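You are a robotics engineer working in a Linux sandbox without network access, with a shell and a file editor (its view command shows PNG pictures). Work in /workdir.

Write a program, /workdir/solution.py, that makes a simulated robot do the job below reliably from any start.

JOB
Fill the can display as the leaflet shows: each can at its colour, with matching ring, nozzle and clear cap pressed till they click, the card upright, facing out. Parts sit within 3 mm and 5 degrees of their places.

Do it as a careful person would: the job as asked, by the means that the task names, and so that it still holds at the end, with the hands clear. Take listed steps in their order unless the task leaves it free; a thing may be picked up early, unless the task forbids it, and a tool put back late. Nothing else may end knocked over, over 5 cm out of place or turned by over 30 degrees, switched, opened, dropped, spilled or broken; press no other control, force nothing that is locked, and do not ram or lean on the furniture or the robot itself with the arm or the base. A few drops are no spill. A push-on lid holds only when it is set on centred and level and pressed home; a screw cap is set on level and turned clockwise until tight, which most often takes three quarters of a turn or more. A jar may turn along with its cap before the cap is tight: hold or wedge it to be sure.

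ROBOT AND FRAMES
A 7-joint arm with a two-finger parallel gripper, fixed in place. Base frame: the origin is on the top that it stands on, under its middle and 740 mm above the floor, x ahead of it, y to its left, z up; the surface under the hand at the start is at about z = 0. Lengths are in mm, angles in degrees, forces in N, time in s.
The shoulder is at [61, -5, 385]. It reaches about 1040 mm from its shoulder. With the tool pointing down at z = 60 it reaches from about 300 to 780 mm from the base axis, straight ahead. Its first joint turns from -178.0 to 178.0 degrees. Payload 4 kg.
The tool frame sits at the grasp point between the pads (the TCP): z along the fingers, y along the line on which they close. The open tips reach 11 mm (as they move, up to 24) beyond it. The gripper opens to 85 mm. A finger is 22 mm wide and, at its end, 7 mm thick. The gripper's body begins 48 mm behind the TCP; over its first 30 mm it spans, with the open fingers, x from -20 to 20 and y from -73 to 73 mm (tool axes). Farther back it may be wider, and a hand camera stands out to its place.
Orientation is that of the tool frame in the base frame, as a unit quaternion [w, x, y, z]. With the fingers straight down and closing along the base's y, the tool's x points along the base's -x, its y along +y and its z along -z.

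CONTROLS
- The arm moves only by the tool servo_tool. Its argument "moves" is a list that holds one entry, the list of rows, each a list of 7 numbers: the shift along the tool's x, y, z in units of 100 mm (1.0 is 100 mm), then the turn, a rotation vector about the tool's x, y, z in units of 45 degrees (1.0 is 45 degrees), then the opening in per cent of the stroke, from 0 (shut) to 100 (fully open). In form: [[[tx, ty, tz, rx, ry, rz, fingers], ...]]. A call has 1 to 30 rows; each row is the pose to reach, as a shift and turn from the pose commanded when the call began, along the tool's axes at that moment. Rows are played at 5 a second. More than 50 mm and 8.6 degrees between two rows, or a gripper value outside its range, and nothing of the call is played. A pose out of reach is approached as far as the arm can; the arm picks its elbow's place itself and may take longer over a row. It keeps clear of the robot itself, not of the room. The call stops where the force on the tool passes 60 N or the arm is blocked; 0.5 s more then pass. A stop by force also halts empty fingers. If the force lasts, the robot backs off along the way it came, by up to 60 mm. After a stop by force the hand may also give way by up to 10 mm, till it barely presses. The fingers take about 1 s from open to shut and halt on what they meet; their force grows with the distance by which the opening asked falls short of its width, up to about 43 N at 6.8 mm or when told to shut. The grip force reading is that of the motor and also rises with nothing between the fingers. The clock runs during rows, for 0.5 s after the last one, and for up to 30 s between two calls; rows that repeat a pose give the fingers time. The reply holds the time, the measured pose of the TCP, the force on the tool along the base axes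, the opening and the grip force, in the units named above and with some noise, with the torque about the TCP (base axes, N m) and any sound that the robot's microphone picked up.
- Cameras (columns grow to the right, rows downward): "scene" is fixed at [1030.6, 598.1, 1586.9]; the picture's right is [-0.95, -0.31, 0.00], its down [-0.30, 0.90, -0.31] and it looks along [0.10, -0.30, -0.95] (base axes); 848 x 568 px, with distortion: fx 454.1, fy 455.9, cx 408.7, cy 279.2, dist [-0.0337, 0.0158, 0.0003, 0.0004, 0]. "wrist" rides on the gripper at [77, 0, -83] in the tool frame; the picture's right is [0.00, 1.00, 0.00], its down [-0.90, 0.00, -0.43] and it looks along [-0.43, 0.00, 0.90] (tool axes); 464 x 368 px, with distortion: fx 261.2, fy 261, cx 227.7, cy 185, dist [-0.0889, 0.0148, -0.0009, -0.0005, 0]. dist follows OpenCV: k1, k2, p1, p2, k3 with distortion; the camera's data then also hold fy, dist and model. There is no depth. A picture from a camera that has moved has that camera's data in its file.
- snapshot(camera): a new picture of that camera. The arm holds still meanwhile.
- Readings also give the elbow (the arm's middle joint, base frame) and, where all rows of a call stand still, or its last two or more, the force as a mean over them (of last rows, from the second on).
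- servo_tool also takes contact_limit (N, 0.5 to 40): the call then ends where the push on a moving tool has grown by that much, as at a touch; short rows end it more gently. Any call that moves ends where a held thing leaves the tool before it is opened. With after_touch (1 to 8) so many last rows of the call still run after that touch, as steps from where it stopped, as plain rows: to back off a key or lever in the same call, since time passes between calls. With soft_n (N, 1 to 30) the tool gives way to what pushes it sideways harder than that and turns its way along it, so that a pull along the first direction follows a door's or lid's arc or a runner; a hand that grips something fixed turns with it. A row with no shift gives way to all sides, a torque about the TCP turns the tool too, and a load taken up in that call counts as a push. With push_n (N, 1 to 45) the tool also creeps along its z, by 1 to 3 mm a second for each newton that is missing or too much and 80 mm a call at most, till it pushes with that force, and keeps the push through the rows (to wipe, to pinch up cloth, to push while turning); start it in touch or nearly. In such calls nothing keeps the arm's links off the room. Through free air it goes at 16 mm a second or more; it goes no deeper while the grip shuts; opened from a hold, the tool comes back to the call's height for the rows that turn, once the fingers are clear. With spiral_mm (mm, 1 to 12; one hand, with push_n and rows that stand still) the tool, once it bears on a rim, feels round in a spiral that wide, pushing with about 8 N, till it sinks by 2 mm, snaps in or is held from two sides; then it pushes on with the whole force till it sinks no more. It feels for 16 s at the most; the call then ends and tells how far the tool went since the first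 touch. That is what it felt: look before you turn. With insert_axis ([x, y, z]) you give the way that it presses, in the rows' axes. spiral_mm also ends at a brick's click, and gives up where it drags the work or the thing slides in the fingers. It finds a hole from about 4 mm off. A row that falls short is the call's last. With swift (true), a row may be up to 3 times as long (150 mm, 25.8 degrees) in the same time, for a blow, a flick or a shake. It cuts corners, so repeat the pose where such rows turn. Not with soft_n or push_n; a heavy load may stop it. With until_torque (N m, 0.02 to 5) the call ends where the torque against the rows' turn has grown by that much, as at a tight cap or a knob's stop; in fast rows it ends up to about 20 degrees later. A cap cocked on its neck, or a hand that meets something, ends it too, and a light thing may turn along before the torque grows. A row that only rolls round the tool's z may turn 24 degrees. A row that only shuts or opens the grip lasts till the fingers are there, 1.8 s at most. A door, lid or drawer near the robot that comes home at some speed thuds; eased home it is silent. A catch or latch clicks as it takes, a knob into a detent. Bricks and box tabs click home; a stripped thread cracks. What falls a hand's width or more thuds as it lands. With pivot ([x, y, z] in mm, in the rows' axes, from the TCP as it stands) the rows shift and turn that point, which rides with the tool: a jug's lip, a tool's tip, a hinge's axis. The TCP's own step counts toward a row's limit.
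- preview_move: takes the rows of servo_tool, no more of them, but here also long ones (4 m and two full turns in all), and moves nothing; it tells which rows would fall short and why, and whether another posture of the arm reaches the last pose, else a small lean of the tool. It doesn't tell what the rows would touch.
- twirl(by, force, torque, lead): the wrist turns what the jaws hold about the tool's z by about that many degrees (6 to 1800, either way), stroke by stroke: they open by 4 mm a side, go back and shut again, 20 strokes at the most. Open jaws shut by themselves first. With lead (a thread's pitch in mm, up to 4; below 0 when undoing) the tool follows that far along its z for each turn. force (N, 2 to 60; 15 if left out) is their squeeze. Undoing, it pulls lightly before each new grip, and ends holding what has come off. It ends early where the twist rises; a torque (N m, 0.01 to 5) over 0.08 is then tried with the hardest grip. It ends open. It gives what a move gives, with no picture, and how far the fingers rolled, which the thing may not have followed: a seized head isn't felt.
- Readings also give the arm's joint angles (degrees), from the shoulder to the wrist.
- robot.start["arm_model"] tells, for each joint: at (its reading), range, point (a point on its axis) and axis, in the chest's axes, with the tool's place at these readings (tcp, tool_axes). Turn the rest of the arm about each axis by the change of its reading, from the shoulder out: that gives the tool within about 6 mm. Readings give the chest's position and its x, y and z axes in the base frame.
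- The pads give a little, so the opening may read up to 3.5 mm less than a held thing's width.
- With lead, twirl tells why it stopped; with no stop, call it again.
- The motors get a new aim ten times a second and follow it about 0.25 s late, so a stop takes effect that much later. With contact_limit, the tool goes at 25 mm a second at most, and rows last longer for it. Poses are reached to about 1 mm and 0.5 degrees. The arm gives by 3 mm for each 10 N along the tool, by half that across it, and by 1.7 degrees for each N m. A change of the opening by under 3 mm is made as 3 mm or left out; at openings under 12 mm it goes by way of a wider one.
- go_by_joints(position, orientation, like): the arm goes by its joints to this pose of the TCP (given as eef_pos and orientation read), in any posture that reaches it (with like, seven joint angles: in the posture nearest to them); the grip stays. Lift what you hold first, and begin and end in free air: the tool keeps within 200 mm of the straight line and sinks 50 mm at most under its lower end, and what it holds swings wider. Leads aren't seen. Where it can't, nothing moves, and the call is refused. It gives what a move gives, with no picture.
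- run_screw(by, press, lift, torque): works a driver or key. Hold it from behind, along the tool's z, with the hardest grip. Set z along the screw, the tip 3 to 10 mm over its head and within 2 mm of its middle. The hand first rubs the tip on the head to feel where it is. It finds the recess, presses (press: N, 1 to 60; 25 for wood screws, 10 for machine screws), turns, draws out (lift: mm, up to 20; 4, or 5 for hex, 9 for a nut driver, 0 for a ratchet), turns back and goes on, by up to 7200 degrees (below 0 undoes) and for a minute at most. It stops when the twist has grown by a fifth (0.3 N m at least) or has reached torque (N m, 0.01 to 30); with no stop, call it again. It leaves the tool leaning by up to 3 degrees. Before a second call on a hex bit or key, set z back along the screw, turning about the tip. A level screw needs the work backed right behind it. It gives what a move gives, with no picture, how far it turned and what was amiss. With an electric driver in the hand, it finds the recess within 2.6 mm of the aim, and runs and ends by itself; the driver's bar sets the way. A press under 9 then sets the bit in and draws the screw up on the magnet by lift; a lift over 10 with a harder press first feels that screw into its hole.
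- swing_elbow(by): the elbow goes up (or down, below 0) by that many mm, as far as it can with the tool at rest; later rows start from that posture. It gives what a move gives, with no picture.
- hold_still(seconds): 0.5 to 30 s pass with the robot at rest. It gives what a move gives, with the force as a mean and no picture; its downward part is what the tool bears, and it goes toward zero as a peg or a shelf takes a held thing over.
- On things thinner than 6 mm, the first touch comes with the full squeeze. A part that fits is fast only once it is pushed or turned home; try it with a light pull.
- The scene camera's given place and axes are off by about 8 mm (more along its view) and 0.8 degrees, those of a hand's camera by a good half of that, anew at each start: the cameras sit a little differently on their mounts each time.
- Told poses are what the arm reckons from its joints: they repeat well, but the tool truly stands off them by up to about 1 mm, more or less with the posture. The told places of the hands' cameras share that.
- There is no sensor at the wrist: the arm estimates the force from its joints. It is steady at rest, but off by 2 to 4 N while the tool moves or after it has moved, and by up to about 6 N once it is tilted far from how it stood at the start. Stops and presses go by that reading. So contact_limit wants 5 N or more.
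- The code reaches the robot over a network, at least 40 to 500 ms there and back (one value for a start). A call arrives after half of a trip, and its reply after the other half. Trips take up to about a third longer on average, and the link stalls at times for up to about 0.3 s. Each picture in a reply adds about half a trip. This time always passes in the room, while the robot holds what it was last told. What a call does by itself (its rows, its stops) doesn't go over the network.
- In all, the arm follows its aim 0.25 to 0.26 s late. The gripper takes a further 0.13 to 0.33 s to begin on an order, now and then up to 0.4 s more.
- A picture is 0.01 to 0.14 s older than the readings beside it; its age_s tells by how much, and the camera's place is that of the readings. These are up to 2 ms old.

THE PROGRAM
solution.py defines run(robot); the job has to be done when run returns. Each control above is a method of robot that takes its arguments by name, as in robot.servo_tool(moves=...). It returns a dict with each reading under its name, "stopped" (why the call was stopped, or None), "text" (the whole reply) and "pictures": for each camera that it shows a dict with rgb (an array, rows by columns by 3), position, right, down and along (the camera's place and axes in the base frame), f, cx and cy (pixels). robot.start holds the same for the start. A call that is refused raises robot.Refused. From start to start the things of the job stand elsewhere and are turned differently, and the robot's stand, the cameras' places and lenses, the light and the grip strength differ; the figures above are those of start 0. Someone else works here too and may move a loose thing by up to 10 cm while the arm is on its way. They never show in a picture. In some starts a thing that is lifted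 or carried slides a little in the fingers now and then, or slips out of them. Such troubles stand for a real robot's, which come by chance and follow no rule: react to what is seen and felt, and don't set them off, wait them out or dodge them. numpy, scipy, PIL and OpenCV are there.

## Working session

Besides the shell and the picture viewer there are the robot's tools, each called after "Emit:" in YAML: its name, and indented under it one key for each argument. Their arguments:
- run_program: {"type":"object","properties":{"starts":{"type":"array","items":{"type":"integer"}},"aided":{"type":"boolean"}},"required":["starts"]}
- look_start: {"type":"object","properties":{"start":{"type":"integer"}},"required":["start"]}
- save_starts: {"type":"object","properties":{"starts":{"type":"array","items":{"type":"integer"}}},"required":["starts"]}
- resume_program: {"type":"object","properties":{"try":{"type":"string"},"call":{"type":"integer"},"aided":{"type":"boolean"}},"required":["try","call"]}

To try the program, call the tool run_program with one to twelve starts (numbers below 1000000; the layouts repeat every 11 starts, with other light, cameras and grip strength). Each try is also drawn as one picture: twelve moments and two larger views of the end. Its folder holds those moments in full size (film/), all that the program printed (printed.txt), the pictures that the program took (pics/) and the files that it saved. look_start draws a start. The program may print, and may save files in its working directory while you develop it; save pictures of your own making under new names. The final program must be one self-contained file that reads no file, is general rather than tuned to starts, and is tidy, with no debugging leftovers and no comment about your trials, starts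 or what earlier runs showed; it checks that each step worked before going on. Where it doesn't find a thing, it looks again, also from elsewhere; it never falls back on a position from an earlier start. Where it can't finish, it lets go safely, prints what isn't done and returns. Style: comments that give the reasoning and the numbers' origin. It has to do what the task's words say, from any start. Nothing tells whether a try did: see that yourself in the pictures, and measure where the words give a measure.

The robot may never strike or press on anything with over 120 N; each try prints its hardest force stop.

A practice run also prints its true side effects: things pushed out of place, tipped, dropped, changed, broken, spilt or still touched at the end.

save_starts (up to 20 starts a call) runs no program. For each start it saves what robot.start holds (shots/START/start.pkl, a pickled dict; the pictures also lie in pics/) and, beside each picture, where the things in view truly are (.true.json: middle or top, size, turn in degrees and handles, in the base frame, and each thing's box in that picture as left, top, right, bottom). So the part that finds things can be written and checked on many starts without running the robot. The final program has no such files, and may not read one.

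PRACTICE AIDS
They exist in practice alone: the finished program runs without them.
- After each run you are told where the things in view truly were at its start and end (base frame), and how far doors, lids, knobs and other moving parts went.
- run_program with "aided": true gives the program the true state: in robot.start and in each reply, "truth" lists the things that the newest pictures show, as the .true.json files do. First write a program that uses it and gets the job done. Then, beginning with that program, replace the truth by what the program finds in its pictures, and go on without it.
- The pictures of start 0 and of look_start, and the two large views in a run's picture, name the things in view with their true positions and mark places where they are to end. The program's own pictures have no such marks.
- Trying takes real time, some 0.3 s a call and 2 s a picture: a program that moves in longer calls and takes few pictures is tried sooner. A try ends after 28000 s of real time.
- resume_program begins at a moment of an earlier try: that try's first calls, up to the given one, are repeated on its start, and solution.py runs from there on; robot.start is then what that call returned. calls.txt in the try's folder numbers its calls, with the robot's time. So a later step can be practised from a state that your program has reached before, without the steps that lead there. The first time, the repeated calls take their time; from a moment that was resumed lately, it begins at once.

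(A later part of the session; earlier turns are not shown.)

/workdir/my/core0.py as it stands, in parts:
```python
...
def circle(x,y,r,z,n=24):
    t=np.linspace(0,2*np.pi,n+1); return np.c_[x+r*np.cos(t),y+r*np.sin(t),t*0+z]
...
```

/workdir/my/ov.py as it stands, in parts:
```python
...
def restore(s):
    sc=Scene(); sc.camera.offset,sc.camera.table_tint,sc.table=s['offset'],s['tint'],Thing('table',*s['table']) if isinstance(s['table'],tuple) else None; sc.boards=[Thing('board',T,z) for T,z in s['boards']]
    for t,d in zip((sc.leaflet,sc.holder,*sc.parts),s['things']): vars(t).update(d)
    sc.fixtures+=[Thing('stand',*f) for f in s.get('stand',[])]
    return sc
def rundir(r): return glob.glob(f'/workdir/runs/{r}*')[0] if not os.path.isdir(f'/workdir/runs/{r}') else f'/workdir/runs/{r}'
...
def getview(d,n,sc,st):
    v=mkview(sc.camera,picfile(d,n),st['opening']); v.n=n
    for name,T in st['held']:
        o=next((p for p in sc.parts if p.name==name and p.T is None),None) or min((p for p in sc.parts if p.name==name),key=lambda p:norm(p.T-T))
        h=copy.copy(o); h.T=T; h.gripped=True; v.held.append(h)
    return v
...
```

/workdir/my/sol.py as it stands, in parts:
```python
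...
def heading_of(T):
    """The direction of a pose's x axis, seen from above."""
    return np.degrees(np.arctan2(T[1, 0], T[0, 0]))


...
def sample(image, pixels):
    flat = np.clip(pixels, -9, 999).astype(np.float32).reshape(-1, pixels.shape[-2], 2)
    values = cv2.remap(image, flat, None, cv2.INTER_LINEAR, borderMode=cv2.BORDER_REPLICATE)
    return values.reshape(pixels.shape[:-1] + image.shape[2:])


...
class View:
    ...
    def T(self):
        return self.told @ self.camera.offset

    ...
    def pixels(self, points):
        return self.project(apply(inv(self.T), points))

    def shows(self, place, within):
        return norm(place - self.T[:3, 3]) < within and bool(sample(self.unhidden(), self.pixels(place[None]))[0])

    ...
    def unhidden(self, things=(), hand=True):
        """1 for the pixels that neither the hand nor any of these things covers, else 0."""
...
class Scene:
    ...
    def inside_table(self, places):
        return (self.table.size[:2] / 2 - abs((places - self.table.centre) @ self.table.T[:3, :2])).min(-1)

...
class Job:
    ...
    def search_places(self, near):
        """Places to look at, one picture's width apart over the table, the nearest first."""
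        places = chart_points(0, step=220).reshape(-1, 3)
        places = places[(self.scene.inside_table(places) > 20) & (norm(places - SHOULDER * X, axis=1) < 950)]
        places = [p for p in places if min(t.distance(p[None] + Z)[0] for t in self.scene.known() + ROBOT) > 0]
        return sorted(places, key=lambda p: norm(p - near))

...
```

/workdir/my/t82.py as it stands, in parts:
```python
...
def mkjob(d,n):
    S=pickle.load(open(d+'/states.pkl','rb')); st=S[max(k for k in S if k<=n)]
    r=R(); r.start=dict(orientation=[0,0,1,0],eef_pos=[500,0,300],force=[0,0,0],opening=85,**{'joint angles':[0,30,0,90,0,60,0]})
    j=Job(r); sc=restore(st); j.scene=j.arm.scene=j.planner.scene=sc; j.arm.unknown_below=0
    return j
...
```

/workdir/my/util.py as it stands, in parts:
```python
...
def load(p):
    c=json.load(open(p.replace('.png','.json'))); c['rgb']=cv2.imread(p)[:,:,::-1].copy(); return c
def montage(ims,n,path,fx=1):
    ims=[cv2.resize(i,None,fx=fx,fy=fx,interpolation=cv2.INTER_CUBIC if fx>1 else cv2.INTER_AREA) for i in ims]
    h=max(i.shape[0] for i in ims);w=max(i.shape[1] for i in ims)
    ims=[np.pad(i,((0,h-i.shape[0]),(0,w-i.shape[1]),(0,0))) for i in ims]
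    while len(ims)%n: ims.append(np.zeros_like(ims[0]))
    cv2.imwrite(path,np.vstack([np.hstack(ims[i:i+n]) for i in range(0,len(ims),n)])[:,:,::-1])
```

```bash
cd /workdir/my && cat ov.py t82.py | head -120; cat src/d_vision.py
```

```text
# python my/ov.py RUN n1,n2,... [cols] [z]   overlays of a run's pictures with the scene as fitted
from off import *
import pickle
def restore(s):
    sc=Scene(); sc.camera.offset,sc.camera.table_tint,sc.table=s['offset'],s['tint'],Thing('table',*s['table']) if isinstance(s['table'],tuple) else None; sc.boards=[Thing('board',T,z) for T,z in s['boards']]
    for t,d in zip((sc.leaflet,sc.holder,*sc.parts),s['things']): vars(t).update(d)
    sc.fixtures+=[Thing('stand',*f) for f in s.get('stand',[])]
    return sc
def rundir(r): return glob.glob(f'/workdir/runs/{r}*')[0] if not os.path.isdir(f'/workdir/runs/{r}') else f'/workdir/runs/{r}'
def picfile(d,n):
    ns=[int(l.split()[0]) for l in open(d+'/log.txt') if ' pic ' in l]
    fs=sorted(glob.glob(d+'/pics/*wrist.png'),key=lambda f:int(os.path.basename(f).split('_')[0]))
    return fs[-len(ns):][ns.index(n)]
def getview(d,n,sc,st):
    v=mkview(sc.camera,picfile(d,n),st['opening']); v.n=n
    for name,T in st['held']:
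        o=next((p for p in sc.parts if p.name==name and p.T is None),None) or min((p for p in sc.parts if p.name==name),key=lambda p:norm(p.T-T))
        h=copy.copy(o); h.T=T; h.gripped=True; v.held.append(h)
    return v
if __name__=='__main__':
    d=rundir(sys.argv[1]); S=pickle.load(open(d+'/states.pkl','rb')); ims=[]
    a=sys.argv[2]
    ns=[n for n in S if int(a.split('-')[0])<=n<=int(a.split('-')[1])] if '-' in a else map(int,a.split(','))
    cols=int(sys.argv[3]) if len(sys.argv)>3 else 3
    for n in ns:
        st=S[n]; sc=restore(st); v=getview(d,n,sc,st)
        sub=[t for t in sc.known() if t.name==st['subject']]
        if len(sys.argv)>4 and sub:
            t=min(sub,key=lambda t:norm(t.centre-v.tool[:3,3])); im=zoom(v,t,px=1400//cols)
        else: im=overlay(v,sc.known()+v.held,min(1400/cols/464,2))
        cv2.putText(im,str(n),(5,20),0,.7,(255,255,0),2); ims.append(im)
    montage(ims,cols,'/workdir/my/a.png')
from ov import *
class R: pass
def mkjob(d,n):
    S=pickle.load(open(d+'/states.pkl','rb')); st=S[max(k for k in S if k<=n)]
    r=R(); r.start=dict(orientation=[0,0,1,0],eef_pos=[500,0,300],force=[0,0,0],opening=85,**{'joint angles':[0,30,0,90,0,60,0]})
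    j=Job(r); sc=restore(st); j.scene=j.arm.scene=j.planner.scene=sc; j.arm.unknown_below=0
    return j
def lean(T): return 'lean%.0f head%.0f'%(angle_from_up(-T[:3,2]),np.degrees(np.arctan2(T[1,1],T[0,1]))-90)
def chain(j,p,noise=.7):
    for k in range(5):
        t=time.time(); c,tool,above=j.planner.take(p)
        if tool is None: print('   NO PLAN'); return
        may=not p.needs_standing
        grip=squared(inv(tool)@p.T,p); grip[[0,2],3]+=RANDOM.normal(0,noise,2); p.T=None; j.arm.load,j.arm.grip=p,grip
        home,t2,_=j.planner.bring(p,grip,may); j.arm.load=None
        p.T=t2@grip
        print('   c%.1f'%c,lean(tool),'->',lean(t2),p.centre,'t%.0f'%angle_from_up(p.T[:3,2]),home,'%.1fs'%(time.time()-t))
        if home: return
if __name__=='__main__':
  for s,n,name,near in [(74,215,'yellow ring',None),(72,260,'yellow ring',None),(73,649,'cap',(450,-200)),(71,760,'cap',(389,163)),(65,342,'yellow ring',None)]:
    j=mkjob(rundir(f'038_start{s}'),n)
    ps=[p for p in j.scene.parts if p.name==name and p.T is not None]; p=min(ps,key=lambda p:norm(p.centre[:2]-(near or 0)))
    if not p.toppled and name!='cap': p.T=turned_over(p.T,p)
    print(s,p.centre,angle_from_up(p.T[:3,2])); chain(j,p)


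# ------------------------------------------------------------------------------------ vision

# Weights on red, green and blue by which each tint rises into a thing, scaled so that a good edge
# gives about 0.5. A clear cap only makes what lies behind it a little bluer.
TINTS = {'red': (1, -.7, -.3), 'yellow': (.6, .6, -1.2), 'green': (-.9, 1.5, -.6),
         'blue': (-.6, -.4, 1), 'clear': (0, -4, 4), 'white': (0, -1.5, 1.5), 'paper': (1.5, -1.5, 0),
         'edge': (-.8, .8, 0)}
BLURS = np.array([.8, 1.4, 2.5, 4.5])


def sample(image, pixels):
    flat = np.clip(pixels, -9, 999).astype(np.float32).reshape(-1, pixels.shape[-2], 2)
    values = cv2.remap(image, flat, None, cv2.INTER_LINEAR, borderMode=cv2.BORDER_REPLICATE)
    return values.reshape(pixels.shape[:-1] + image.shape[2:])


class Camera:
    """What is learnt about the wrist camera: its true pose in its told one, and how the table's
    green comes out in it, as log(red / green) and log(blue / green)."""

    def __init__(self):
        self.offset = np.eye(4)
        self.table_tint = None

    def learn_tint(self, views):
        """The table's green is the commonest tint near a known offset from that of the grey fingers, which
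        share the picture's colour cast. The light on them trades red for blue, but hardly changes the sum."""
        rgb = np.array([view.soft(BLURS[2]) * view.level + 8 for view in views])
        tints, light = np.log(rgb[..., ::2] / rgb[..., 1:2]), (rgb.mean(-1) > 50) & (rgb.max(-1) < 240)
        free = views[0].unhidden()
        grey = np.median(tints[:, cv2.dilate(free, np.ones((21, 21))) == 0], (0, 1))
        counts, edges, _ = np.histogram2d(*(tints[light & (free > 0)] - grey).T, np.linspace(-.4, .4, 161))
        red, blue = grid(*[(edges[1:] + edges[:-1]) / 2] * 2)
        likely = peak(red + blue, -.165, .035) * peak(red - blue, -.05, .12)
        best = (cv2.GaussianBlur(counts, (0, 0), 3).ravel() * likely).argmax()
        self.table_tint = grey + [red[best], blue[best]]


class View:
    """One picture of the wrist camera."""

    def __init__(self, camera, picture, opening):
        self.camera, self.opening, self.rgb = camera, opening, picture['rgb']
        axes = Rotation.from_matrix(np.array([picture[k] for k in ('right', 'down', 'along')]).T)
        self.told = pose(picture['position'], axes.as_matrix())
        self.tool = self.told @ inv(CAMERA)
        self.focal = np.array([picture['f'], picture.get('fy', picture['f'])])
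        self.middle = np.array([picture['cx'], picture['cy']])
        self.distortion = picture.get('dist', (0,) * 5)
        self.level = float(np.median(self.rgb[:len(self.rgb) * 5 // 8])) + 1
        self.blurred, self.held = {}, []

    @property
    def T(self):
        return self.told @ self.camera.offset

    def project(self, points):
        """Pixels of points that are given in the camera's frame."""
        depth = np.maximum(points[..., 2], 1)
        x, y = points[..., 0] / depth, points[..., 1] / depth
        k1, k2, p1, p2, k3 = self.distortion
        r2 = np.minimum(x * x + y * y, 3)
        k = 1 + r2 * (k1 + r2 * (k2 + r2 * k3)) + 2 * (p1 * y + p2 * x)
        return np.stack([x * k + p2 * r2, y * k + p1 * r2], -1) * self.focal + self.middle

    def pixels(self, points):
        return self.project(apply(inv(self.T), points))

    def shows(self, place, within):
        return norm(place - self.T[:3, 3]) < within and bool(sample(self.unhidden(), self.pixels(place[None]))[0])

    def between_pads(self, thing):
        """The camera looks in between the pads, so they hide nothing that lies there."""
        return abs((inv(self.tool) @ [*thing.centre, 1])[1]) + thing.width / 2 < self.opening / 2 + 4

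    def soft(self, blur):
        """The picture blurred, and scaled so that the median of its part above the fingers is 1."""
        if blur not in self.blurred:
            self.blurred[blur] = cv2.GaussianBlur(np.float32(self.rgb / self.level), (0, 0), blur)
        return self.blurred[blur]

    def blur_for(self, thing, mm):
        pixels = mm * self.focal[0] / norm(thing.centre - self.T[:3, 3])
        return BLURS[abs(BLURS - pixels).argmin()]

    def unhidden(self, things=(), hand=True):
        """1 for the pixels that neither the hand nor any of these things covers, else 0."""
        mask = np.zeros(self.rgb.shape[:2], np.uint8)
        mask[4:-4, 4:-4] = 1
        balls = hand_balls(self.opening)
        centres = apply(inv(self.T) @ self.tool, balls[:, :3])
        for centre, pixel, radius in zip(centres, self.project(centres), balls[:, 3]):
            if hand and radius < 10 and centre[2] > 20:
                size = (radius + 1.5) * self.focal[0] / centre[2] + 2
                cv2.circle(mask, pixel.round().astype(int), int(size), 0, -1)
        for thing in things:
            points = apply(inv(self.T) @ thing.T, thing.skin())
            points = points[points[:, 2] > 10]
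            if len(points) > 2:
                hull = cv2.convexHull(self.project(points).clip(-3000, 3000).round().astype(np.int32))
                cv2.fillConvexPoly(mask, hull, 0)
                cv2.polylines(mask, [hull], True, 0, 4)
        return mask

    def edges(self, cue, inner, outer, blur):
        """How strongly the cue rises from the outer to the inner pixels. Tints are compared
        cross-wise, not as ratios: shadows then count for nothing, and yet the measure is linear in
        the mix of two colours, so that it peaks right on a blurred edge."""
        a, b = sample(self.soft(blur), inner), sample(self.soft(blur), outer)
        light_a, light_b = a.mean(-1), b.mean(-1)
        light = light_a - light_b
        tint = a * light_b[..., None] - b * light_a[..., None]
        if cue == 'bright':
            return light
        if cue == 'any':
            return np.sqrt(2 * (tint * tint).sum(-1) + light * light / 4)
        return tint @ np.float32(TINTS[cue]) + light * .4 * (cue in ('white', 'paper', 'edge'))

    def trace(self, outline, poses, blur, mask, steady=False):
        """For the pieces of an outline at poses in the camera's frame: the strength of their cue, their
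        lengths in pixels and whether they show. When steady, the first pose settles the last two
        for all, so that no pose gains by creeping out of cover or towards the camera."""
        eyes = -(poses[:, None, :3, 3] @ poses[:, :3, :3])[:, 0]
        for line, cue in outline(eyes):
            pixels = np.float32(self.project(apply(poses, line)))
            step, middle = np.diff(pixels, axis=1), (pixels[:, 1:] + pixels[:, :-1]) / 2
            length = np.hypot(step[..., 0], step[..., 1]) + 1e-6
            inward = step[..., ::-1] * np.float32([blur, -blur]) / length[..., None]
            rows = slice(1 if steady else None)
            yield (self.edges(cue, middle + inward, middle - inward, blur),
                   np.minimum(length[rows], 25), sample(mask, middle[rows]))

    def match(self, *how):
        """How well the outline lies on edges. Through asinh, a miss costs its square near an edge
        whatever the contrast, and a piece that finds no edge costs a bounded amount."""
        return sum((np.arcsinh(strength / .08) * length * shows).sum(1)
                   for strength, length, shows in self.trace(*how))

    def shading_miss(self, points, normals, expected):
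        """By what share of their brightest, in the mean, the places in view are lit otherwise than expected."""
        sight = self.T[:3, 3] - points[0]
        facing, light = np.maximum(normals @ sight / norm(sight) - .25, 0), self.tints(points)[2]
        misses = light / light[facing > 0].max() - expected / expected[facing > 0].max()
        return np.average(misses ** 2, weights=facing) ** .5

    def tints(self, points):
        """At these places: log(red / green) and log(blue / green) less the table's, and the light."""
        rgb = (sample(self.soft(BLURS[0]), self.pixels(points)) * self.level + 8) / 255
        return (np.log(rgb[..., 0] / rgb[..., 1]) - self.camera.table_tint[0],
                np.log(rgb[..., 2] / rgb[..., 1]) - self.camera.table_tint[1], rgb.mean(-1))


def peak(value, middle, width):
    return np.exp(-.5 * ((value - middle) / width) ** 2)


def likeness(kind, red, blue, light):
    """How much charts of View.tints look like a kind of surface, from 0 to about 1. The middles and
    widths are those of the tints of each surface, in light and in shade."""
    def over_surroundings(chart, scale):
        # A median keeps the boards' edges, so they don't stand out as a blur would make them.
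        levels = np.uint8(np.clip(chart * scale + 128, 0, 255))
        return (np.float32(levels) - cv2.medianBlur(levels, 31)) / scale

    if kind in COLOURS:
        hue = np.degrees(np.arctan2(blue - .04, red - .1))
        middle, width, grey = {'red': (-3, 25, .25), 'yellow': (-80, 18, .33), 'green': (-130, 25, .22),
                               'blue': (120, 35, .13)}[kind]
        strong = np.clip((np.hypot(blue - .04, red - .1) - grey) / .2, 0, 1)
        return strong * peak((hue - middle + 180) % 360, 180, width)
    if kind == 'table':
        return peak(red, 0, .045) * peak(blue, 0, .06) * (light > .2) * (light < .88)
    if kind == 'wood':
        return peak(red, .27, .11) * peak(blue, -.23, .09)
    if kind == 'bare':
        return likeness('table', red, blue, light) + likeness('wood', red, blue, light)
    if kind == 'other':
        return 1 - likeness('bare', red, blue, light)
    if kind == 'white':
        return np.clip(over_surroundings(np.log(light) + blue, 100) / .4, 0, 1) * peak(blue, .04, .15)
    return np.clip(over_surroundings(blue, 300) / .05, -.5, 1)


def chart_points(z, middle=(430, 50), half=(660, 930), step=3):
    """A level grid of places. By default it spans all that the arm can reach."""
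    x, y = np.meshgrid(*(np.arange(m - h, m + h, step) for m, h in zip(middle, half)), indexing='ij')
    return np.stack([x, y, np.full(x.shape, float(z))], -1)


def chart(views, kind, points, hidden_by=(), confirmed=False):
    """The likeness of places to a kind of surface, as a mean over the views that show them. Only
    what really lies at the grid's height falls on the same place in all views. To be confirmed,
    it must do so without its best view, which rules out glints."""
    values, weights = np.zeros((2, len(views)) + points.shape[:2], np.float32)
    for i, view in enumerate(views):
        shows = sample(view.unhidden(hidden_by), view.pixels(points))
        if shows.any():
            values[i] = shows * likeness(kind, *view.tints(points))
            weights[i] = shows * (500 / norm(points - view.T[:3, 3], axis=-1)) ** 2
    if confirmed:
        np.put_along_axis(weights, (values + (weights > 0)).argmax(0)[None], 0, 0)
    return (values * weights).sum(0) / (weights.sum(0) + .15)


def streaks(values, length):
    """How well a thin line of this many cells, in any direction, lies on a chart at each place."""
    x, y = np.meshgrid(*[np.arange(length) - length // 2] * 2)
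    lines = [np.float32(peak(x * np.sin(a) - y * np.cos(a), 0, .8) * (np.hypot(x, y) < length / 2))
             for a in np.radians(np.arange(0, 180, 5))]
    means = np.array([cv2.filter2D(values, -1, line / line.sum()) for line in lines])
    return means.max(0) - means.mean(0)


def summits(values, points, blur, floor, count):
    """The places of the highest local maxima of a chart."""
    values = cv2.GaussianBlur(values, (0, 0), blur / (points[1, 0, 0] - points[0, 0, 0]))
    found = (values == cv2.dilate(values, np.ones((7, 7)))) & (values > floor)
    return points[found][np.argsort(-values[found])[:count]]


def on_surface(places, yaws):
    return pose(places, about(Z, yaws))
```

```bash
cd /workdir/my && cat > t83.py <<'E'
from t82 import *
d=rundir('039_start86'); S=pickle.load(open(d+'/states.pkl','rb'))
j=mkjob(d,338); sc=j.scene
P=np.array([406,-527,23.])
print('table',sc.table.centre,sc.table.size,heading_of(sc.table.T),'inside',sc.inside_table(P), 'leaflet',sc.leaflet.T[:3,3],heading_of(sc.leaflet.T),sc.leaflet.size)
print(np.array(j.search_places(np.array([748,-48,0.]))).round())
ims=[]
for n in sorted(S):
    if n<80: continue
    st=S[n]; s=restore(st); v=getview(d,n,s,st)
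    if v.shows(P,900):
        hid=sample(v.unhidden([sc.leaflet]),v.pixels(P[None]))[0]
        print(n,v.T[:3,3].round(),norm(v.T[:3,3]-P).round(),v.pixels(P[None]).round(),hid)
        if hid or len(ims)<3:
            im=np.ascontiguousarray(v.rgb.copy()); cv2.circle(im,v.pixels(P[None])[0].round().astype(int),25,(255,0,255),1); cv2.putText(im,str(n),(5,20),0,.7,(255,255,0),2); ims.append(im)
montage(ims[:12],4,'/workdir/my/a.png')
E
python t83.py; cat src/b_things.py
```

```text
table [463.7   5.1   0. ] [1277.4  734.3    0. ] 133.2517890930176 inside -39.49835985442621 leaflet [445.3 -68.1   0. ] 138.5012949135656 [422. 195. 268.]
[[ 650.    0.    0.]
 [ 870.    0.    0.]
 [ 650. -220.    0.]
 [ 870. -220.    0.]
 [ 650.  220.    0.]
 [ 430.    0.    0.]
 [ 650. -440.    0.]
 [ 870. -440.    0.]
 [ 430.  220.    0.]
 [ 430. -440.    0.]
 [ 210.    0.    0.]
 [ 210. -220.    0.]
 [ 430.  440.    0.]
 [ 210.  220.    0.]
 [ 650. -660.    0.]
 [ 210.  440.    0.]
 [ -10.  220.    0.]]
97 [ 752. -121.  299.] 600.0 [[246. 331.]] 1
109 [609. 100. 260.] 701.0 [[437. 269.]] 0
118 [ 706. -243.  259.] 476.0 [[ 96. 231.]] 1
126 [ 306. -508.  299.] 294.0 [[167. 106.]] 1
128 [ 551. -513.  299.] 312.0 [[303. 144.]] 1
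132 [315. 177. 259.] 748.0 [[414. 283.]] 0
134 [146. 246. 211.] 837.0 [[244. 276.]] 0
173 [653. 205. 260.] 808.0 [[137. 310.]] 0
181 [706. -21. 259.] 633.0 [[155. 286.]] 1
195 [498. 245. 211.] 800.0 [[264. 273.]] 0
201 [ 653. -235.  260.] 449.0 [[ 62. 208.]] 1
210 [ 288. -438.  299.] 313.0 [[151. 140.]] 1
212 [ 464. -577.  299.] 287.0 [[270.  93.]] 1
216 [314. 177. 259.] 748.0 [[413. 283.]] 0
218 [147. 247. 211.] 838.0 [[243. 275.]] 0
267 [ 774. -151.  299.] 594.0 [[297. 325.]] 1
292 [ 699. -492.  323.] 421.0 [[396. 238.]] 1
298 [ 552. -513.  299.] 312.0 [[302. 143.]] 1
300 [ 328. -539.  299.] 287.0 [[185.  92.]] 1
304 [315. 177. 259.] 748.0 [[414. 283.]] 0
306 [146. 246. 211.] 837.0 [[243. 275.]] 0


# ------------------------------------------------------------------------------------ things
# All sizes were measured in close pictures, to about 0.3 mm. An outline is a list of
# (points, cue): a line that runs anticlockwise round a region as the eye sees it, and the cue
# (see View.edges) by which that region stands out. Eyes are given in the thing's own frame.

COLOURS = ('red', 'yellow', 'green', 'blue')
POCKET_X = dict(zip(COLOURS, (-108, -36, 36, 108)))
SLIDE = np.array([1, 1, 0, 0, 0, .3])       # how a thing may be off that stands flat: x, y and yaw


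def rectangle(x, y, length, width, z, steps):
    corners = np.array([[-1, -1], [1, -1], [1, 1], [-1, 1], [-1, -1]]) * [length, width] / 2
    sides = [np.linspace(*corners[i:i + 2], steps[i % 2], endpoint=False) for i in range(4)]
    line = np.vstack(sides + [corners[:1]]) + [x, y]
    return np.c_[line, np.full(len(line), z)]


def cylindrical(radius, angle, z):
    return np.stack(np.broadcast_arrays(radius * np.cos(angle), radius * np.sin(angle), z), -1)


def arc(eyes, radius, z, half=180, steps=16):
    """That part of a circle round the axis which lies within half degrees of the eye's side."""
    angles = np.radians(half * np.linspace(-1, 1, steps + 1))
    return cylindrical(radius, np.arctan2(eyes[:, 1:2], eyes[:, :1]) + angles, z)


def sleeve(eyes, r0, z0, r1, z1, ends=True):
    """The outline of a cone's wall from z0 to z1, with or without its end faces."""
    height = eyes[:, 2:]
    off_axis = np.hypot(eyes[:, :1], eyes[:, 1:2]) + 1e-9
    half = np.arccos(np.clip((r0 + (r1 - r0) * (height - z0) / (z1 - z0)) / off_axis, -1, 1))
    # An end face that is in view is bounded by its far arc, a hidden one by its near arc.
    low = 2 * half - 2 * np.pi * (ends & (height < z0))
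    high = 2 * np.pi * (ends & (height > z1)) - 2 * half
    along, up = np.arange(12) / 12, np.arange(3) / 3
    angle = np.hstack([low * along - half, half + 0 * up, high * along + half, 0 * up - half, -half])
    level = np.r_[0 * along, up, 1 + 0 * along, 1 - up, 0]
    return cylindrical(r0 + (r1 - r0) * level, np.arctan2(eyes[:, 1:2], eyes[:, :1]) + angle,
                       z0 + (z1 - z0) * level)


class Thing:
    """A rigid box or cylinder. Its frame T lies in the middle of its underside, z up through it."""
    round = seated = False
    # The least Scene.presence that counts. Real things give 0.6 to 1 and bare places 0.2; the plainer a
    # thing's outline, the more it gets from the edges of other things.
    evident = .4

    def __init__(self, name, T=None, size=None, colour=None):
        self.name, self.T, self.colour, self.last_seen = name, T, colour, None
        self.size = np.array(size or self.size, float)
        self.width, self.height = self.size[1:]

    @property
    def centre(self):
        return self.T[:3, 3] + self.T[:3, 2] * self.height / 2

    @property
    def top(self):
        return apply(self.T, self.skin())[:, 2].max()

    @property
    def bottom(self):
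        return apply(self.T, self.skin())[:, 2].min()

    def marks(self, eyes):
        """Those lines of its outline that tell it from other things."""
        return [(line, cue) for line, cue in self.outline(eyes) if cue in TINTS]

    def shows_from(self, eye):
        return norm(eye - self.centre) < 400

    def leeway(self, reach):
        """How far a fit may take it along and about the base axes, from a start that is this near."""
        return reach * SLIDE

    def skin(self):
        """Points whose hull is the thing."""
        if self.round:
            angle, z = grid(np.radians(np.arange(0, 360, 22.5)), [0, self.height])
            return cylindrical(self.width / 2, angle, z)
        return np.stack(grid(np.linspace(-.5, .5, 7), np.linspace(-.5, .5, 3), [0, 1]), -1) * self.size

    def beyond(self, x, y, z):
        """How far points in its own frame lie outside each of its pairs of faces."""
        ends = abs(z - self.height / 2) - self.height / 2
        if self.round:
            return np.hypot(x, y) - self.width / 2, ends
        return abs(x) - self.size[0] / 2, abs(y) - self.width / 2, ends

    def distance(self, points, T=None):
        local = apply(inv(self.T if T is None else T), points)
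        beyond = np.array(self.beyond(*np.moveaxis(local, -1, 0)))
        return norm(np.maximum(beyond, 0), axis=0) + np.minimum(beyond.max(0), 0)


class Holder(Thing):
    size = (300, 105, 30)

    def outline(self, eyes):
        patches = [(rectangle(x, -21, 48, 18, 30.3, (4, 2)), colour) for colour, x in POCKET_X.items()]
        return patches + [(rectangle(0, 0, 300, 105, 30, (16, 6)), 'any')]


class Leaflet(Thing):
    """An A3 sheet that leans back by 30 degrees over a foot plate; T lies under its lower edge."""
    size = (422, 195, 268)
    SHEET = pose([0, 0, 7], about(X, 59.5))
    PRINT = apply(SHEET, np.stack(grid(np.linspace(-200, 200, 24), np.linspace(10, 290, 17), [0]), -1))

    def outline(self, eyes):
        return [(apply(self.SHEET, rectangle(0, 150.5, 421, 301, 0, (10, 7))), 'paper')]

    def skin(self):
        x, y = grid(np.linspace(-213, 213, 15), np.linspace(0, 1, 11))
        return np.vstack([apply(self.SHEET, np.c_[x, 304 * y, 0 * y]), np.c_[x, self.width * y, 0 * y]])

    def beyond(self, x, y, z):
        return abs(x) - 211, y - self.width, z - self.height, (z - 7) * .508 - y * .862


class Part(Thing):
    """A thing to be fitted.

    seat: its place in the holder's frame.   short: how far above that the hand is to bring it.
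    entry: how much higher still it meets its mate.   engaged: resting no higher than this, it is in.
    snaps: it needs a push.
    holds: heights for the grip, best first.   wall: the heights between which pads can bear on it.
    bearing: how much of that makes a firm grip.
    """
    round = snaps = True
    short = sunk = 0        # sunk: how much of it is hidden in the holder just now

    def __init__(self, kind, colour=None):
        super().__init__(f'{colour} {kind}' if colour else kind, colour=colour)
        self.pocket, self.last_pose = colour, np.eye(4)
        # Where it was looked for in vain, where it seemed to have gone from, and hand poses that failed at it.
        self.missed_at, self.alarms, self.shunned = [], [], []
        self.pivot = 41 if kind == 'can' else self.height / 2       # the middle of what shows best

    @property
    def seat(self):
        return pose([POCKET_X[self.pocket], 18, self.seat_z])

    @property
    def toppled(self):
        return bool(self.T[2, 2] < .7)

    @property
    def lying(self):
        return bool(abs(self.T[2, 2]) < .7)

    @property
    def needs_standing(self):
        """Standing it up first shows which way up it is, and allows a grip that is firm enough for the push."""
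        return self.snaps and self.toppled

    @property
    def telling(self):
        """The line, if any, along which to look at it: which way up a lying part is shows only at its ends."""
        return self.T[:3, 2] * (self.snaps and self.lying)

    def leeway(self, reach):
        return [reach, reach, 2, 6, 6, 6]

    def paint(self, eyes):
        """Places on it whose colour tells it from the table and the boards, if it has any."""

    def wrong_way_up(self, view, eye):
        """A vote, for parts whose outline is much the same either way up."""
        return 0

    def balls(self):
        """The part as balls (x, y, z, radius), for carrying it past other things."""
        radius = self.width / 2 if self.round else 8
        x, z = grid([0] if self.round else np.linspace(-48, 48, 5),
                    np.linspace(radius * .7, self.height - radius * .7, 4))
        return np.c_[x, 0 * x, z, np.full(len(x), radius * 1.15)]


class Can(Part):
    size = (45, 45, 125)
    seat_z, entry, engaged, snaps = 8, 22, 10, False
    holds, wall, bearing = (84, 60, 35), (2, 100), 28

    def outline(self, eyes):
        lowest = max(self.sunk, 3)
        shoulder = sleeve(eyes, 22.5, 79, 22.5, 101)[:, 12:]
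        return [(sleeve(eyes, 22.5, lowest, 22.5, 79, ends=False), self.colour),    # the label
                (arc(eyes, 22.5, 96.5, 60, 6), 'bright'),                           # over its black band
                (shoulder, 'any'), (shoulder[:, 3:-3], 'white'),
                (arc(eyes, 10.7, 117.8, steps=12), 'any')]                          # the valve cup

    def shows_from(self, eye):
        """Seen at a glancing angle, the label only mirrors the table."""
        x, y, z = apply(inv(self.T), eye[None])[0]
        return super().shows_from(eye) and np.hypot(x, y) - 22.5 > .25 * abs(z - 50)

    def paint(self, eyes):
        return np.hstack([arc(eyes, 22.5, z, 50, 4) for z in (28, 40, 52, 64, 74)])

    def skin(self):
        body = super().skin()
        return np.vstack([body * [1, 1, 104 / 125], body * [.5, .5, 1]])

    def beyond(self, x, y, z):
        # The last face cuts the corner off between the shoulder and the valve.
        return (*super().beyond(x, y, z), (np.hypot(x, y) - 22.5) * .8 + (z - 104) * .6)


class Ring(Part):
    size, evident = (39, 39, 12), .5
    seat_z, entry, engaged = 112.5, 21, 7
    holds, wall, bearing = (6,), (0, 11), 9

    def outline(self, eyes):
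        above = eyes[:, 2:] > 6
        # Of the bore's far end, an arc shows through its near end: the shorter, the more slanting the view.
        slant = np.hypot(eyes[:, :1], eyes[:, 1:2]) / (abs(eyes[:, 2:] - 6) + 1e-9)
        half = np.degrees(np.arccos(np.minimum(slant * 12 / 23, 1))) * np.where(above, -.8, .8)
        return [(sleeve(eyes, 19.2, 0, 18.3, 11.2), self.colour),
                (arc(eyes, 11.5, 12. * above), 'any'),
                (arc(-eyes, 12.4, 12. * ~above, half, 4), self.colour),
                (arc(eyes, 19.2 - above, 11.4 * above, 60, 6), 'any')]

    def paint(self, eyes):
        """The top may be blown out by the light; the wall shows only from the side."""
        top, wall = arc(eyes, 15, 12. * (eyes[:, 2:] > 6), steps=8), arc(eyes, 18.7, 5, 60, 8)
        return np.hstack([top, wall]) if norm(eyes[0, :2]) > .5 * abs(eyes[0, 2]) else top


class Nozzle(Part):
    size, evident = (14.8, 14.8, 16), .55
    seat_z, entry, engaged = 126, 7.5, 12
    holds, wall, bearing = (9,), (0, 15.5), 12

    def outline(self, eyes):
        body, end = sleeve(eyes, 7.4, 0, 7.4, 15.3), 16. * (eyes[:, 2:] > 8)
        return [(body, 'white'), (body, 'any'), (arc(eyes, 6.7, end, 80, 6), 'any')]

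    def marks(self, eyes):
        # Of a standing one only the top is sure to catch the light.
        return super().marks(eyes) if self.lying else [(arc(eyes, 6.7, 16 * (not self.toppled)), 'white')]

    def leeway(self, reach):
        return [reach, reach, 2, 0, 0, 6]           # too small to tell a tilt by, or to rest tilted

    def shading(self):
        """Places on it, their normals and how bright they should be: the more so the more they face up."""
        angle, z = grid(np.radians(HEADINGS), [4, 12])
        points = np.vstack([cylindrical(7.4, angle, z), cylindrical(4.5, angle, 16 * (z > 8))])
        normals = np.vstack([cylindrical(1, angle, 0), cylindrical(0, angle, np.sign(z - 8))]) @ self.T[:3, :3].T
        return apply(self.T, points), normals, .65 + .35 * normals[:, 2]

    def wrong_way_up(self, view, eye):
        """The light varies by under 0.05 of its mean over the plain top, and by 0.1 to 0.4 over the
        underside, where the bore is."""
        facing = (eye[2] - 8) / norm(eye - 8 * Z)
        end = cylindrical(*grid([0, 1.5, 3, 4.2], np.radians(HEADINGS[::3])), 16 * (facing > 0))
        light = view.tints(apply(self.T, end))[2]
        return facing ** 3 * np.clip(light.std() / light.mean() - .08, -.06, .06)


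class Cap(Part):
    size, evident = (46.4, 46.4, 39), .6
    seat_z, entry, engaged = 108.5, 34, 11
    holds, wall, bearing = (28, 20), (0, 37), 22

    def outline(self, eyes):
        return [(sleeve(eyes, 23.1, 0, 23.1, 37.5), 'clear'),
                (arc(eyes, 21.8, 39. * (eyes[:, 2:] > 20), 70, 6), 'any')]

    def wrong_way_up(self, view, eye):
        """An open end has a thin, pale rim, and is less blue than the closed end behind it. Together these
        signs give over -0.08 where the open end is up, and under -0.11 where it is down."""
        def tints(side, radii, z, half):
            points = np.vstack([arc(side * eye[None], radius, z, half) for radius in radii])
            _, blue, light = view.tints(apply(self.T, points))
            return np.array([blue, np.log(light)])

        upper = 39 * (not self.toppled)
        rim, inside = tints(-1, [21.5, 22, 22.5, 23], upper, 110), tints(-1, [19, 20], upper, 110).mean(1)
        pale = np.median(rim[1].max(0) - inside[1]) + 2 * np.median(rim[0].mean(0) - inside[0])
        bluer = np.median(tints(-1, [10, 14, 18], upper, 60)[0]) - np.median(tints(1, [10, 14, 18], 39 - upper, 60)[0])
        return np.clip(pale - np.clip(bluer, -.04, .04) + .09, -.06, .06) * self.T[2, 2]


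class Card(Part):
    """Its printed, purple face looks along its -y; the back and the edges are white."""
    size, evident, round = (110, 4, 65), .75, False
    # The hand does not fit any deeper between the caps, so the card slides the last bit down its slot.
    seat_z, short, entry, engaged, snaps = 8, 12, 10, -2, False
    holds, wall, bearing = (59, 45), (0, 65), 26

    @property
    def seat(self):
        return pose([0, -40, self.seat_z])

    @property
    def telling(self):
        return self.T[:3, 1] * (not self.lying)

    def leeway(self, reach):
        return [2 * reach, 2 * reach, 2, 3, 3, 5]

    def corners(self, eyes):
        """Round its silhouette: the corners are low on faces in view, and at the top on hidden ones."""
        left, right, face = np.where([eyes[:, 0] > -55, eyes[:, 0] < 55, abs(eyes[:, 1]) < 2], 65., self.sunk)
        top = np.full(len(eyes), 65.)
        z = np.stack([top, top, right, right, face, face, left, left, top], 1)
        x, y = np.array([[-1, 1, 1, 1, 1, -1, -1, -1, -1], [-1, -1, -1, 1, 1, 1, 1, -1, -1]]) * [[55], [2.1]]
        return np.stack(np.broadcast_arrays(x, y, z), -1)

    def outline(self, eyes):
        side = np.sign(eyes[:, None, 1:2])
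        if self.lying:
            return [(rectangle(0, 32.5, 110, 65, 2, (6, 4))[:, [0, 2, 1]] * (side * Y + X + Z), 'any')]
        corners = self.corners(eyes) * (side * Y + X + Z)
        top = rectangle(0, 0, 110, 4.4, 65, (8, 1)) * (side * (X + Y) + Z)
        sides = [np.linspace(corners[:, i], corners[:, i + 1], steps, endpoint=False, axis=1)
                 for i, steps in enumerate((6, 4, 1, 4, 6, 4, 1, 4))]
        # The upper edge is brighter than all behind it, but not always than the face in front of it.
        return [(top[:, :9], 'edge'), (top[:, 8:], 'any'), (np.hstack(sides + [corners[:, -1:]]), 'any')]

    marks = outline

    def paint(self, eyes):
        if abs(eyes[0, 1]) > .25 * norm(eyes[0]):
            return np.stack(grid(np.linspace(-45, 45, 7), [0], [28, 42, 56]), -1)[None]

    def ends(self, eyes):
        """The short edges: seen edge-on, they alone tell where it is along its length. An end face in
        shade shows only by its upper edge, one in the light only by its lower edge."""
        lower = [self.corners(eyes)[:, i:i + 2] for i in (2, 6)]
        return [(line, 'edge') for line in lower + [line * [1, 1, 0] + 65 * Z for line in lower]]
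```

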